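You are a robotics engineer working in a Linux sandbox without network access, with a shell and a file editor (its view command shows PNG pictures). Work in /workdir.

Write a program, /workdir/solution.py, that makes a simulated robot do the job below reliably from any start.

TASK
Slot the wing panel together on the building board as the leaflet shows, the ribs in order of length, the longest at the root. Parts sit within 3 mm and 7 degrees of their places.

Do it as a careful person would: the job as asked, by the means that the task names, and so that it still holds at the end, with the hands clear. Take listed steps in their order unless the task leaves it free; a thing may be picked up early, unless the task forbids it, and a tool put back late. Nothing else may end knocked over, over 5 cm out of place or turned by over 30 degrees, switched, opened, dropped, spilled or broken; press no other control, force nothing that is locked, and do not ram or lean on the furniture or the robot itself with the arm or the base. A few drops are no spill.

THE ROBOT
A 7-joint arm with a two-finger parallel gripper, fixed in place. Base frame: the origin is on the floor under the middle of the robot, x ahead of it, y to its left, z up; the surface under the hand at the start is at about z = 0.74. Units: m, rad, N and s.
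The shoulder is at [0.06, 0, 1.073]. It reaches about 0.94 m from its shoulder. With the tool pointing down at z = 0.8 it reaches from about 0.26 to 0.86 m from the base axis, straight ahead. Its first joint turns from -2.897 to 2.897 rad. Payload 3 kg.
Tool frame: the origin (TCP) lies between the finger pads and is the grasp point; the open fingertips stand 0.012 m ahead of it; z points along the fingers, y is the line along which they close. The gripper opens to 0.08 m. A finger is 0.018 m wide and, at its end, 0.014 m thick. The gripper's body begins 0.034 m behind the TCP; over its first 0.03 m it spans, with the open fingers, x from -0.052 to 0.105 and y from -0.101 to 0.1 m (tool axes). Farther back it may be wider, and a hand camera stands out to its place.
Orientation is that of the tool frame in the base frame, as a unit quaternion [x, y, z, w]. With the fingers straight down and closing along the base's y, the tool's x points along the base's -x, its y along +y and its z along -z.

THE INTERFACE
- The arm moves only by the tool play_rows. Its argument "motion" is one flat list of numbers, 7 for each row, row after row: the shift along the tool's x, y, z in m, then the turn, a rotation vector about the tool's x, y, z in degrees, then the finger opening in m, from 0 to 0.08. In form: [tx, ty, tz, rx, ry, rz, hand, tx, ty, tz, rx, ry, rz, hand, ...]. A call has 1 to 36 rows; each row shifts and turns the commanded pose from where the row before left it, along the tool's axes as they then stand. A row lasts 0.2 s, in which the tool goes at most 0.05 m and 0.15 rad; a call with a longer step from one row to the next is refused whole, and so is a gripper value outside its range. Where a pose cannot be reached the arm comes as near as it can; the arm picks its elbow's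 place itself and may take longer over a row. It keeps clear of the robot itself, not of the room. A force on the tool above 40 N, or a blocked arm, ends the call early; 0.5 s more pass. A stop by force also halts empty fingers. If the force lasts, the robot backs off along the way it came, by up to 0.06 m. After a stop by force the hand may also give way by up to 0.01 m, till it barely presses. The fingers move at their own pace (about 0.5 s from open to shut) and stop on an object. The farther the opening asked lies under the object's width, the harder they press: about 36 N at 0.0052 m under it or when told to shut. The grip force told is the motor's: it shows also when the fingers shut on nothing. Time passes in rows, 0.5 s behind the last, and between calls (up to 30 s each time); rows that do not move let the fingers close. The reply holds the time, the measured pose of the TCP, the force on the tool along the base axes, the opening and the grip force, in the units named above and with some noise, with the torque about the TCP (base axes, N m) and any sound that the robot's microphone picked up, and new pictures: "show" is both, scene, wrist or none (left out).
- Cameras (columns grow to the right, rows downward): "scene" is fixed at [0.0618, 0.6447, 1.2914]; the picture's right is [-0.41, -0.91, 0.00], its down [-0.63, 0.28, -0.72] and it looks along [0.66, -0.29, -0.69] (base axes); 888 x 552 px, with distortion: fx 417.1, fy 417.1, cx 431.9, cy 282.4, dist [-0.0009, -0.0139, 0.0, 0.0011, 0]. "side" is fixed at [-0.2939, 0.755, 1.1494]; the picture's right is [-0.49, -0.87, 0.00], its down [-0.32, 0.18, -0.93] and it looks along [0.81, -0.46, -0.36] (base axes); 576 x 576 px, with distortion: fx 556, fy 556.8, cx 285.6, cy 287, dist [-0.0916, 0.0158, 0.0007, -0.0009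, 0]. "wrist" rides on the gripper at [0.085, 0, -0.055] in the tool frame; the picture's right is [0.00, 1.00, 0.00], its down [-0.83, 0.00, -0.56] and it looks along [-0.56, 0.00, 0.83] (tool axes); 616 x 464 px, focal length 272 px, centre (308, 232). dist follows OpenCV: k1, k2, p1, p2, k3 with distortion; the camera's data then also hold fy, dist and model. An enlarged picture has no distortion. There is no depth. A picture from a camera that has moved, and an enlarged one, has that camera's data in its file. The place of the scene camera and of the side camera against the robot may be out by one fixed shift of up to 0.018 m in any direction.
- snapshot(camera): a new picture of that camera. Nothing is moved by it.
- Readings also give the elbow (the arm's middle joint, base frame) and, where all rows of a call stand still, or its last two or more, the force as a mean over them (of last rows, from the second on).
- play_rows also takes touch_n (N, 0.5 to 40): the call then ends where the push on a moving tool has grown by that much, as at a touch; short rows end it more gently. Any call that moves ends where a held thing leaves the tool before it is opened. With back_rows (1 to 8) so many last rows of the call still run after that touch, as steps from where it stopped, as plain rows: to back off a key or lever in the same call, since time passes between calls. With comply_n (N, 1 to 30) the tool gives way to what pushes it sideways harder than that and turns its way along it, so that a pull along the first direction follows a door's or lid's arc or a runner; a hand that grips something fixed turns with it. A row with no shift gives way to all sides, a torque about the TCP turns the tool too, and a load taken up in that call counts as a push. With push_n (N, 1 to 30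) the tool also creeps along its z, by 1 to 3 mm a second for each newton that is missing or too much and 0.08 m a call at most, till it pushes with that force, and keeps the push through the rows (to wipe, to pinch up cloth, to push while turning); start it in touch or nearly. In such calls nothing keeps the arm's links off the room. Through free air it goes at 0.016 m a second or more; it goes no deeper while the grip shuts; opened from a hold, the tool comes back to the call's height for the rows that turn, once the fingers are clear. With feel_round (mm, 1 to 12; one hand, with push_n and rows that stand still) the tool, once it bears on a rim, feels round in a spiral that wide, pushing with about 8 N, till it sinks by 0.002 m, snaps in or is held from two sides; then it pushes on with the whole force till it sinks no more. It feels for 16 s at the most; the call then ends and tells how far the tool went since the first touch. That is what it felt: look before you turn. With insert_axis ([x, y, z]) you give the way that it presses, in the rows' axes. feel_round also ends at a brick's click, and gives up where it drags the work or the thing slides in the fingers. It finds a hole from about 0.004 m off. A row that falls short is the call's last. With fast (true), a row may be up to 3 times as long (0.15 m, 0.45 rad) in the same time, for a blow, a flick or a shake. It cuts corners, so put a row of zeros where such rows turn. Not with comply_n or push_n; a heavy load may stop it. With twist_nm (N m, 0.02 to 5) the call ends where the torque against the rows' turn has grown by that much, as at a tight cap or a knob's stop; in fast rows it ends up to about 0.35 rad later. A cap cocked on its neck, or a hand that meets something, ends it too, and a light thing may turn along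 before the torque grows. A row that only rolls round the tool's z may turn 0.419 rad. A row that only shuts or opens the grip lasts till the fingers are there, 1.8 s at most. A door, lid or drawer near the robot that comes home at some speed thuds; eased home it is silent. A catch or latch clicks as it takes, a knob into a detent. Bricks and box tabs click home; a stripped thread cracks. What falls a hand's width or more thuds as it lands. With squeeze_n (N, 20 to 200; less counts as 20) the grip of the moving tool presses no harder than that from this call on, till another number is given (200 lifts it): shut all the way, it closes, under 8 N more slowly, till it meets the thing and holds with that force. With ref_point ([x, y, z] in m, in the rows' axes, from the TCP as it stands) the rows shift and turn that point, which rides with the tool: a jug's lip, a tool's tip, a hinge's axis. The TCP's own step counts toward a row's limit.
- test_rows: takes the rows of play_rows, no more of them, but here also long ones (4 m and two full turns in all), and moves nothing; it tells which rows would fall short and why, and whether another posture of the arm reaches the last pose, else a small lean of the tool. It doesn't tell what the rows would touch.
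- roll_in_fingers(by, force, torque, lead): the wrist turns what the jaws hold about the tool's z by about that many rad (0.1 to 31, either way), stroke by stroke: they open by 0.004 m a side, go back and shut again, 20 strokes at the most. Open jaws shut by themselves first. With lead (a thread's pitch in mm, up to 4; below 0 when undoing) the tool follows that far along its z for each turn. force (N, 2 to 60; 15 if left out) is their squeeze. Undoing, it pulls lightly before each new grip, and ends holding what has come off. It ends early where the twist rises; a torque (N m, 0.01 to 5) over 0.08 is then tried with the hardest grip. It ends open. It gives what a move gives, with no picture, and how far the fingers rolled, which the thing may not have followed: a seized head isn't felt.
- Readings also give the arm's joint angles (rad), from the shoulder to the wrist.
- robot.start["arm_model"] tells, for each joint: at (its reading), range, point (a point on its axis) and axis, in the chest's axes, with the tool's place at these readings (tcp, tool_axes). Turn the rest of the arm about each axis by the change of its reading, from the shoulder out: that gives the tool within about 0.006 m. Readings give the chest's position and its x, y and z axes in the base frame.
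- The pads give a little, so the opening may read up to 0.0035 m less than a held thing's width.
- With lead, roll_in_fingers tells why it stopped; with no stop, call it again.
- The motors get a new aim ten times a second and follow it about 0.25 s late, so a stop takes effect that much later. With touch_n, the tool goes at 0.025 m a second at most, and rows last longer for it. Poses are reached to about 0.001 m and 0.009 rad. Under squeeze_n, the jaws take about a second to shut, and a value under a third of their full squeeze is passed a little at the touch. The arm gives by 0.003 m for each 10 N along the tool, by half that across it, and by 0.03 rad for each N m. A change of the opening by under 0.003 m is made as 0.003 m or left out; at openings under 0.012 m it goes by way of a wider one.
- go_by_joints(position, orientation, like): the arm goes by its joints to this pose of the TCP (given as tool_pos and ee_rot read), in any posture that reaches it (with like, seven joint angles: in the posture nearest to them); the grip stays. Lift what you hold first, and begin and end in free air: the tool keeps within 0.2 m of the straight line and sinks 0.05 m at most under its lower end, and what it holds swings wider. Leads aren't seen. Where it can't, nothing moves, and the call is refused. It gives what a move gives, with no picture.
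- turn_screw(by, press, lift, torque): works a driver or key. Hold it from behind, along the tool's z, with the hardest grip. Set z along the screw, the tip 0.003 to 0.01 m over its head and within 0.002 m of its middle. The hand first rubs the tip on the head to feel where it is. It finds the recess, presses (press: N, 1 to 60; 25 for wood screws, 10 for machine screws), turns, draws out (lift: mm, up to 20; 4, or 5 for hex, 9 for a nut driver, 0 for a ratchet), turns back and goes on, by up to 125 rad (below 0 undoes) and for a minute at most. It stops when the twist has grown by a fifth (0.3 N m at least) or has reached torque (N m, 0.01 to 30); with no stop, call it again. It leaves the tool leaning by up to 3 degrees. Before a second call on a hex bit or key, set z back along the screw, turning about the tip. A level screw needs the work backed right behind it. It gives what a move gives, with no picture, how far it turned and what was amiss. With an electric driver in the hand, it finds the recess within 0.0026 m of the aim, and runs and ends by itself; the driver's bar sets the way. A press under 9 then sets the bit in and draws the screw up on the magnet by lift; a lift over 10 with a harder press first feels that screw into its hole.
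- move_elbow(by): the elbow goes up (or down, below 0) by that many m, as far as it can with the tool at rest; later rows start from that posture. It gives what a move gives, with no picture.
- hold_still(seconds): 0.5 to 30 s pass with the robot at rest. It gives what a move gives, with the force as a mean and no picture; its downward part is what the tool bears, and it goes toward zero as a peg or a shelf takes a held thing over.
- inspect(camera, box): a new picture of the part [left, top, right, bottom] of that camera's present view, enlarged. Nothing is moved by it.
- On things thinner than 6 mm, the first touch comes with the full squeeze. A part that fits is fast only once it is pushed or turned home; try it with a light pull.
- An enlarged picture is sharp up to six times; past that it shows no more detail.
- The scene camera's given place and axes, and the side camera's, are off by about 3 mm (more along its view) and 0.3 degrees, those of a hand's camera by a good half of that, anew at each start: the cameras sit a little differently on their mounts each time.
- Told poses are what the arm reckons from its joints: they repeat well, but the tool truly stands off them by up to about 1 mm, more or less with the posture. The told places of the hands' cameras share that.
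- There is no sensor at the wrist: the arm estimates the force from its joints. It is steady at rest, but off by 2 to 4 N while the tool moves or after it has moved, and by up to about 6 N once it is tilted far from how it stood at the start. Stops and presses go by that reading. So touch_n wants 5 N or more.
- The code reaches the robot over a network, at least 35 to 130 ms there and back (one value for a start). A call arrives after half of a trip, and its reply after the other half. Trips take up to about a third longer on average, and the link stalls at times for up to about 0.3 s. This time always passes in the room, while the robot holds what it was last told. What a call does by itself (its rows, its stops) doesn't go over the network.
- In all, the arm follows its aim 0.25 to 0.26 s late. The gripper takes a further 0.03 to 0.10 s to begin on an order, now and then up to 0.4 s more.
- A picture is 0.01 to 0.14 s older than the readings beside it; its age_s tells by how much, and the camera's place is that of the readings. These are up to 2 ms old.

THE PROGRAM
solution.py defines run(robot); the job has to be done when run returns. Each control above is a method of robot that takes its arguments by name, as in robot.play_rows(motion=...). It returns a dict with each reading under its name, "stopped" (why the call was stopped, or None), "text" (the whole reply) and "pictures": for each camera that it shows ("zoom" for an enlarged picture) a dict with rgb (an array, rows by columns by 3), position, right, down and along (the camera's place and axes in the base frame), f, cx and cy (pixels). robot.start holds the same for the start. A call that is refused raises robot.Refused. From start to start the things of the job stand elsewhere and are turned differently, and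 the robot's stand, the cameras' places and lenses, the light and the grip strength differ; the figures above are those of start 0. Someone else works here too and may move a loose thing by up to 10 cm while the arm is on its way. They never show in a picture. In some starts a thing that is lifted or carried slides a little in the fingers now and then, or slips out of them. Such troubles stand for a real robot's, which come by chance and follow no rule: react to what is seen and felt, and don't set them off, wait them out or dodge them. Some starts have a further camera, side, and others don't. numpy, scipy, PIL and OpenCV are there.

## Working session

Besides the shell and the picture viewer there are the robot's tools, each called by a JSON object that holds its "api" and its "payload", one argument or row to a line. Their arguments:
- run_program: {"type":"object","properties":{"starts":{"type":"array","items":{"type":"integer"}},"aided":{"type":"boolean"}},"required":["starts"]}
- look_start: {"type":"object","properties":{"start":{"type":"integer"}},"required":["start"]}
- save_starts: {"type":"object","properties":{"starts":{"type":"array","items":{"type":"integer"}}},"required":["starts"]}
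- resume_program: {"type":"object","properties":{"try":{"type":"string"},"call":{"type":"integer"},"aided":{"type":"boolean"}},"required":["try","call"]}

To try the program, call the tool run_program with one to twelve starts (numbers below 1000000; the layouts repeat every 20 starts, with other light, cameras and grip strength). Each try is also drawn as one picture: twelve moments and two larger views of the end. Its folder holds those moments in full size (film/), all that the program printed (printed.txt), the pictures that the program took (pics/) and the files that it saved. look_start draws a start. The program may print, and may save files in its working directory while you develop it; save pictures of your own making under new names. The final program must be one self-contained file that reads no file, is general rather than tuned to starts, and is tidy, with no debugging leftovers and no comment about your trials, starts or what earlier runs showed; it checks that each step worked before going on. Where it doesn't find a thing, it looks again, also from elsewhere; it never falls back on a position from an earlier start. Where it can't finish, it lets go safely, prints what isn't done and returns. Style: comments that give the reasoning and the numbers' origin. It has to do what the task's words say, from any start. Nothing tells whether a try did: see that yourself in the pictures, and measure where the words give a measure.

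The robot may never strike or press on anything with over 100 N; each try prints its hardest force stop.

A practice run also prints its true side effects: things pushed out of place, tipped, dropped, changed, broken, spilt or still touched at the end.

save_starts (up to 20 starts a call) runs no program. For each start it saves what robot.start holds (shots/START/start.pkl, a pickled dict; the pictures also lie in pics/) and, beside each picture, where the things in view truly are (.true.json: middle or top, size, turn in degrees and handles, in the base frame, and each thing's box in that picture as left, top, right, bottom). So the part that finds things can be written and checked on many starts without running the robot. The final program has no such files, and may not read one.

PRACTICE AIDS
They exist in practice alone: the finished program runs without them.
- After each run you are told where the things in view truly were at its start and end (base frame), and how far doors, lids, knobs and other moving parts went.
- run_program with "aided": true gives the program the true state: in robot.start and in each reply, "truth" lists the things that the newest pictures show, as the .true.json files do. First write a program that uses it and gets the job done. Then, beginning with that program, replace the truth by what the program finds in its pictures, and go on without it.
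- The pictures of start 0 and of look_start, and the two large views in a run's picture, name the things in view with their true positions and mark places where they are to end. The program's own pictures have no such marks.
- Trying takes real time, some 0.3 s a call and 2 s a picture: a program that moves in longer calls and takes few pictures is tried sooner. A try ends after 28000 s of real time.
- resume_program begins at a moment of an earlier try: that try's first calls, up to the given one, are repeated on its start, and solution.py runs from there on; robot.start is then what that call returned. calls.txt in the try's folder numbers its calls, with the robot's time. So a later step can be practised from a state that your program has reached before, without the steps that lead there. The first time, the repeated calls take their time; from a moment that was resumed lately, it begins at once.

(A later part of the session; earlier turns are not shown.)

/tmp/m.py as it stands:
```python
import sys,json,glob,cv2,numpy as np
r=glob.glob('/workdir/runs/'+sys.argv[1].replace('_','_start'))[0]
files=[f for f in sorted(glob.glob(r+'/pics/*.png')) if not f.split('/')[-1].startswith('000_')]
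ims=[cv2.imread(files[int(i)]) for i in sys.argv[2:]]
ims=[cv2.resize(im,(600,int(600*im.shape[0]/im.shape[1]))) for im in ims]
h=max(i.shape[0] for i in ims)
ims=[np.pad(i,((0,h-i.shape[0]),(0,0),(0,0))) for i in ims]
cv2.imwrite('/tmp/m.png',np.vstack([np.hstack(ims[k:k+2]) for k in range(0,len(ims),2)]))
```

View /tmp/m431.png

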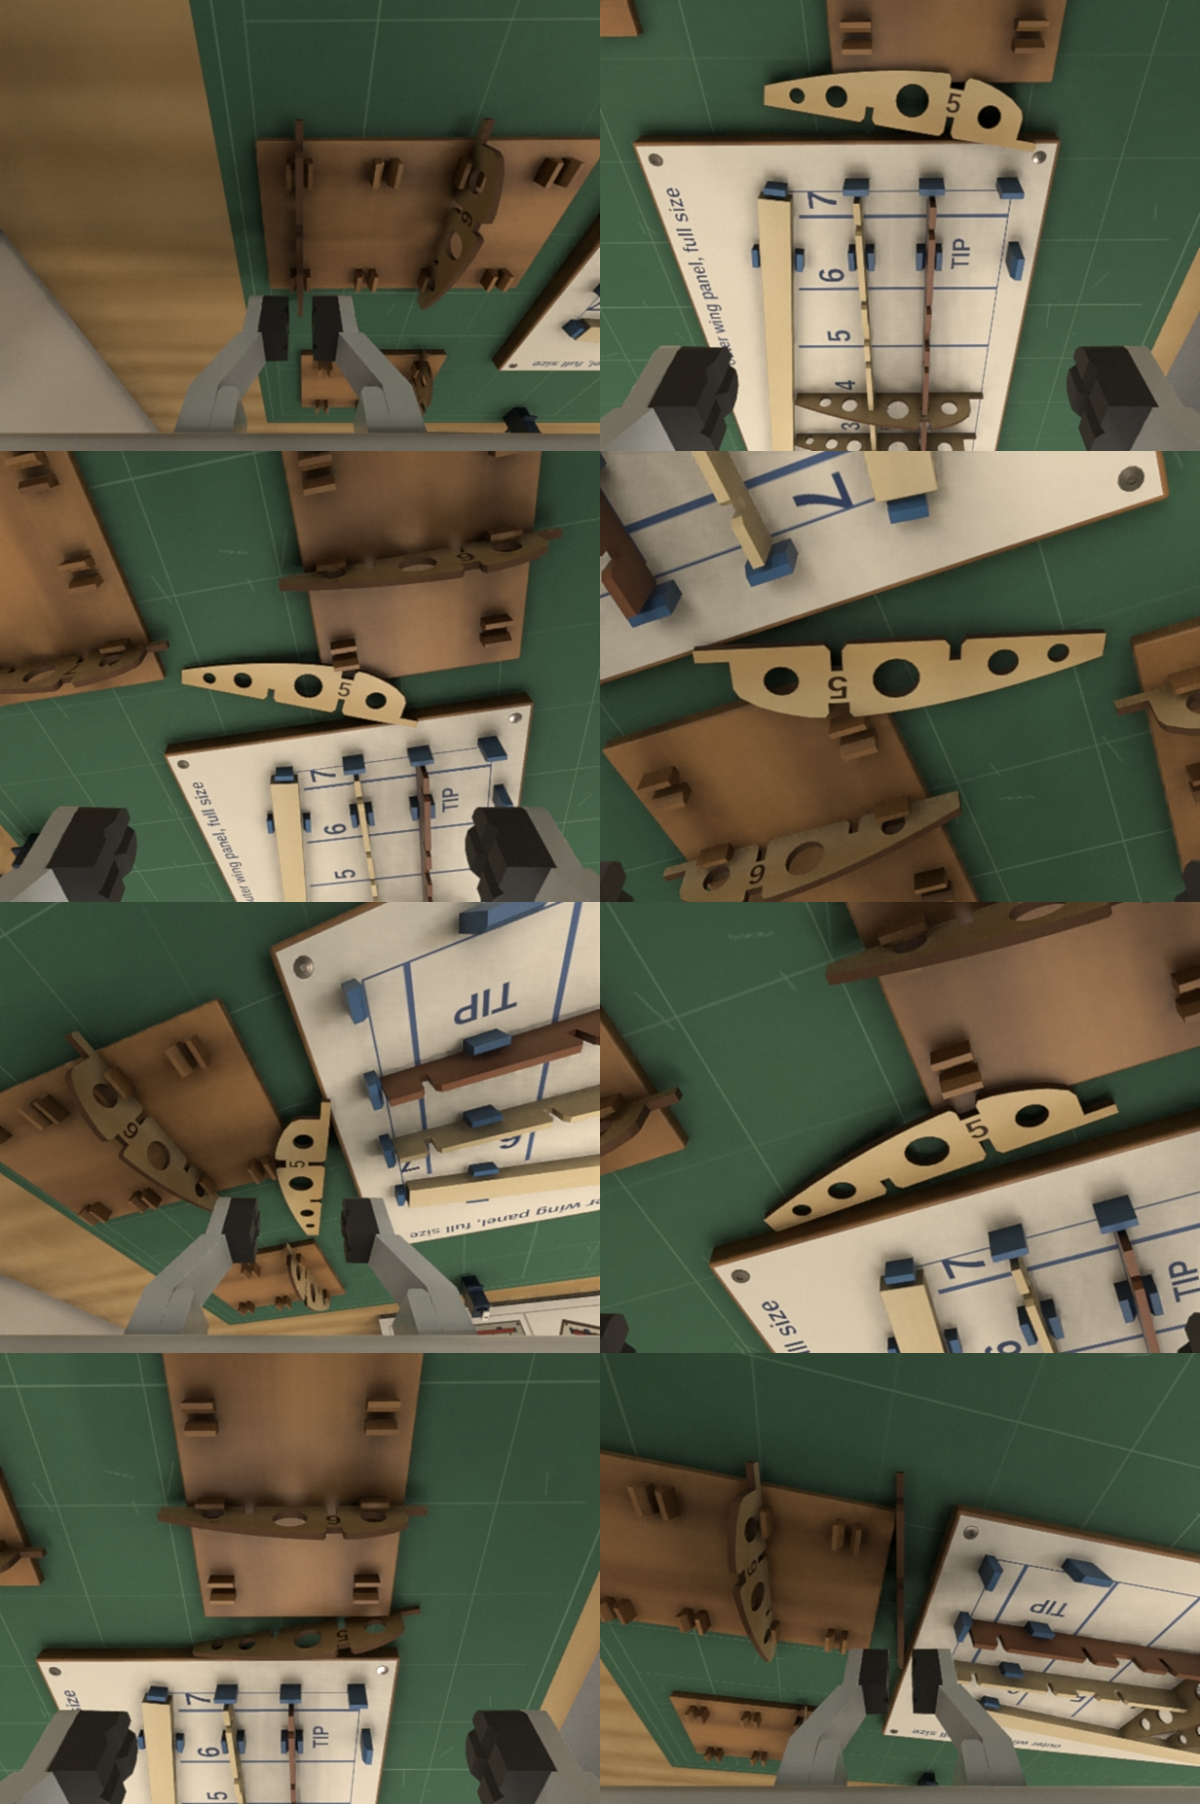

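View /tmp/m557.png

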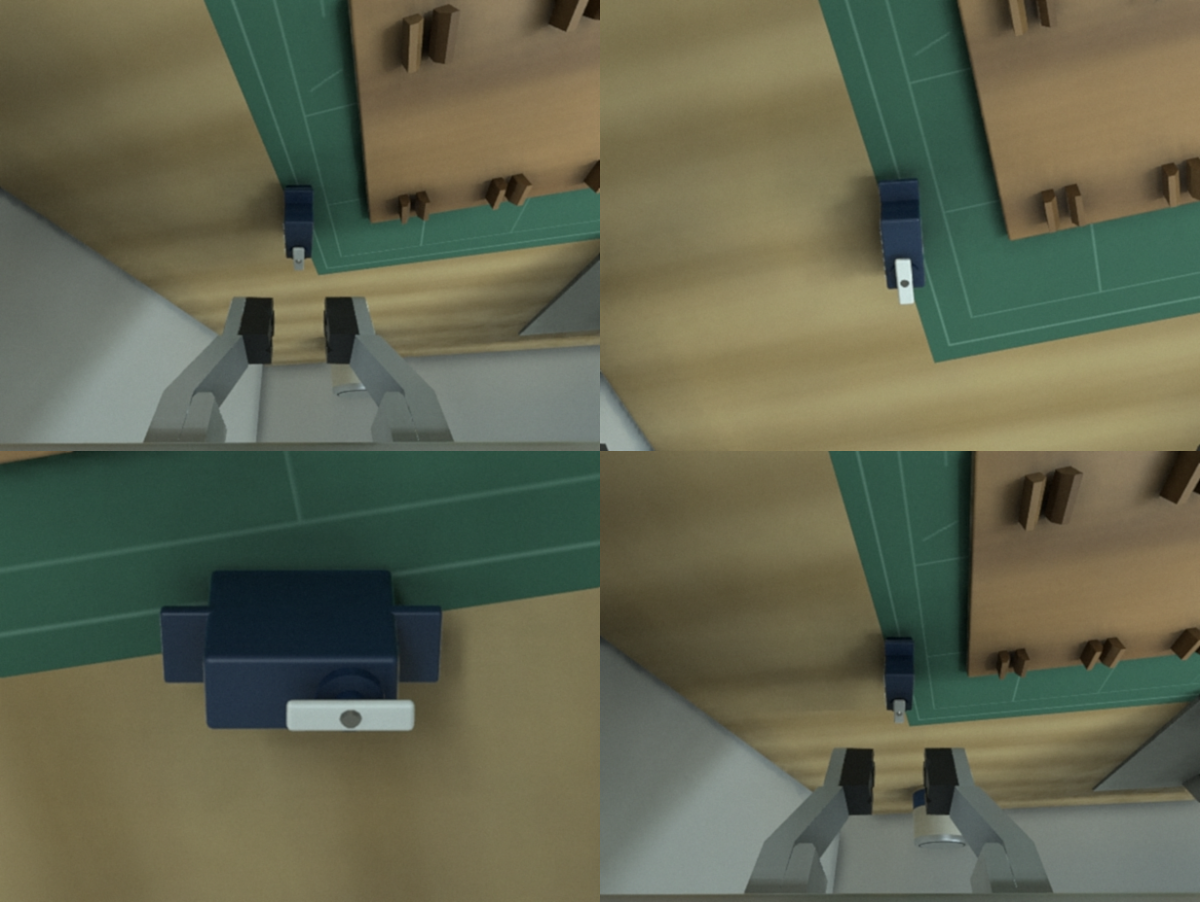

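View /tmp/m410.png

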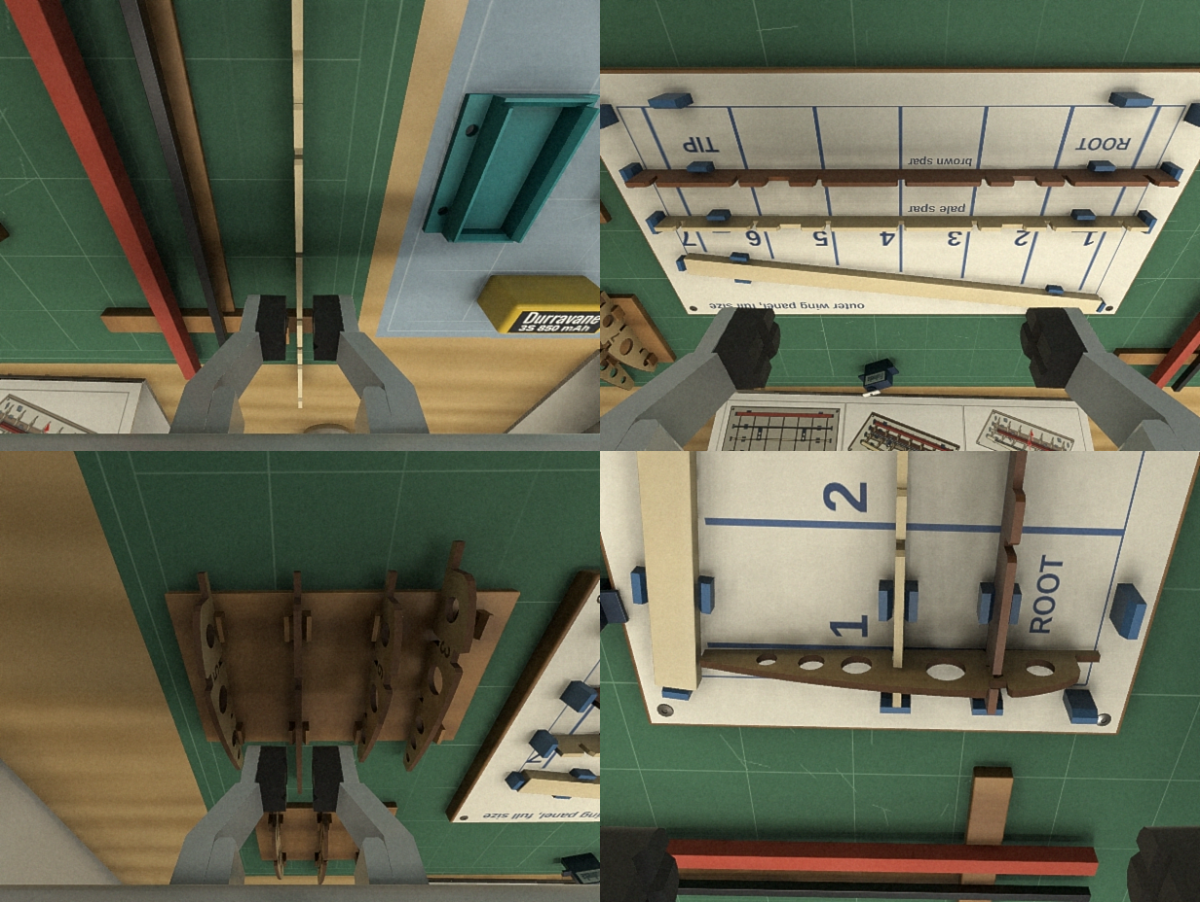

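```bash
cd /workdir && python3 /tmp/m.py 043_410 38 39 40 41 42 44 && cp /tmp/m.png /tmp/m410.png; sed -n 122,166p runs/043_start410/calls.txt | tr '\n' ';'
```

```text
122 275.8 s snapshot;123 278.1 s play_rows;124 279.4 s play_rows;125 280.4 s play_rows;126 284.0 s play_rows;127 284.8 s play_rows;128 287.3 s play_rows;129 289.3 s play_rows;130 298.6 s play_rows;131 299.6 s play_rows;132 300.4 s play_rows;133 301.7 s play_rows;134 303.1 s play_rows;135 307.6 s play_rows;136 308.4 s move_elbow;137 308.5 s inspect;138 315.0 s play_rows;139 315.1 s inspect;140 319.7 s play_rows;141 319.8 s snapshot;142 322.1 s play_rows;143 323.4 s play_rows;144 324.4 s play_rows;145 325.8 s play_rows;146 326.8 s play_rows;147 328.9 s play_rows;148 330.5 s play_rows;149 331.3 s play_rows;150 332.7 s play_rows;151 334.1 s play_rows;152 338.9 s play_rows;153 339.0 s inspect;154 345.5 s play_rows;155 346.3 s move_elbow;156 346.4 s inspect;157 350.7 s play_rows;158 350.8 s inspect;159 357.2 s play_rows;160 358.3 s move_elbow;161 358.4 s inspect;162 363.9 s play_rows;163 364.0 s snapshot;164 366.2 s play_rows;165 367.6 s play_rows;166 368.8 s play_rows;
```

View /tmp/m410.png

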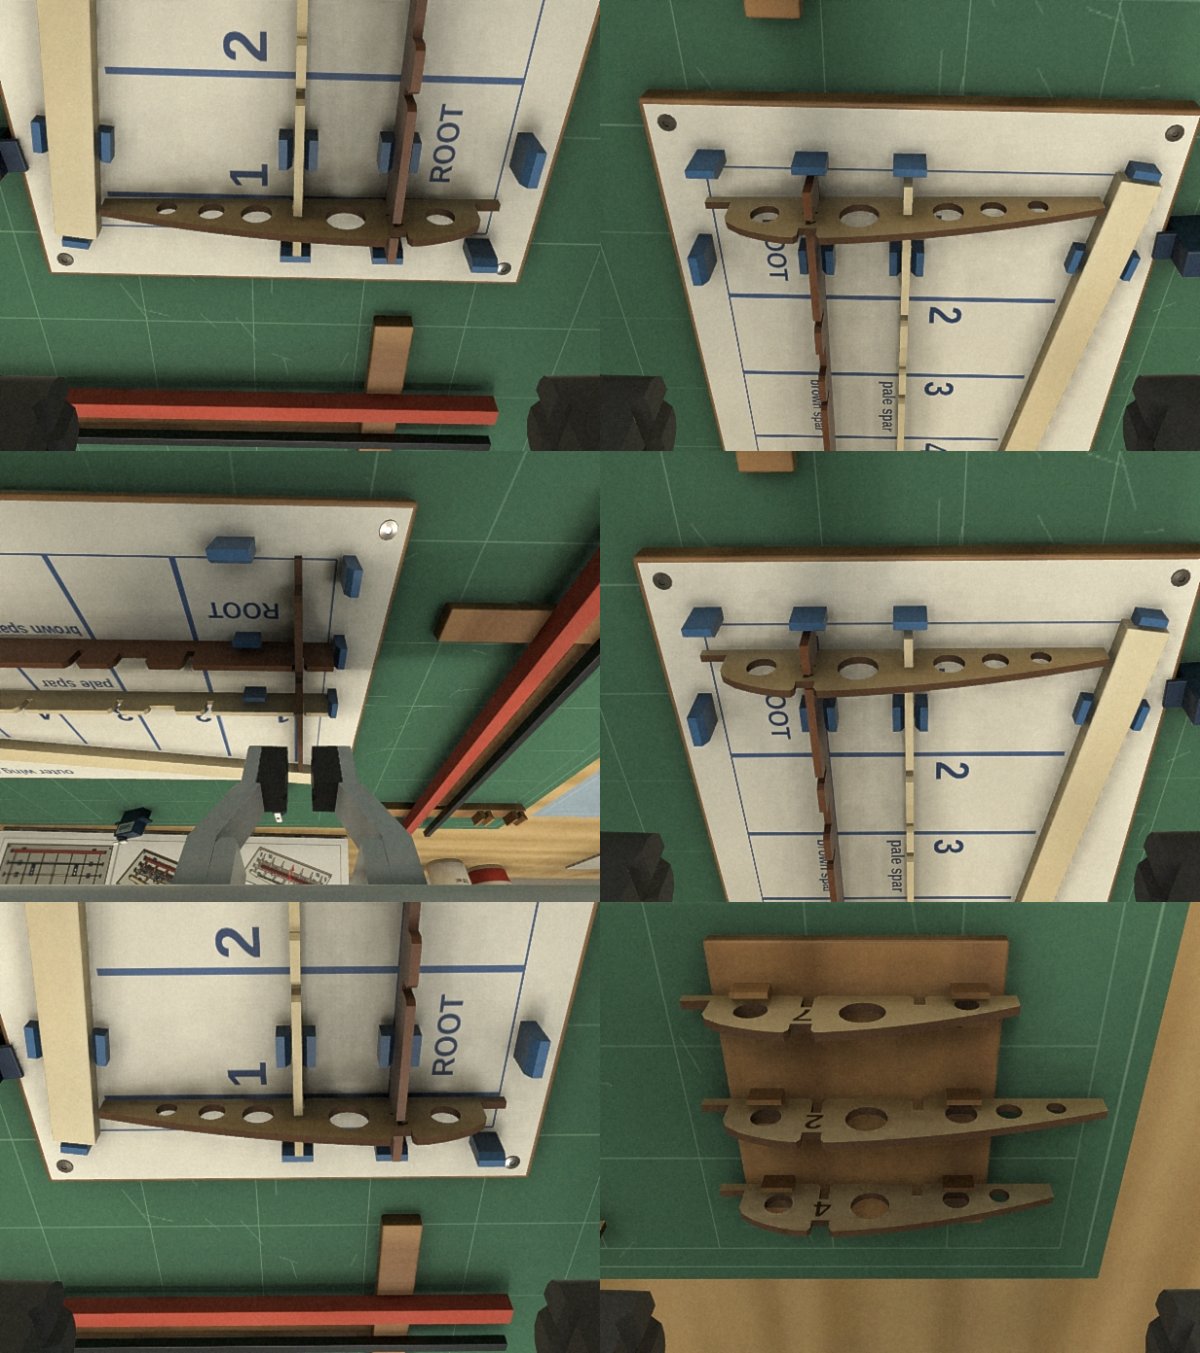

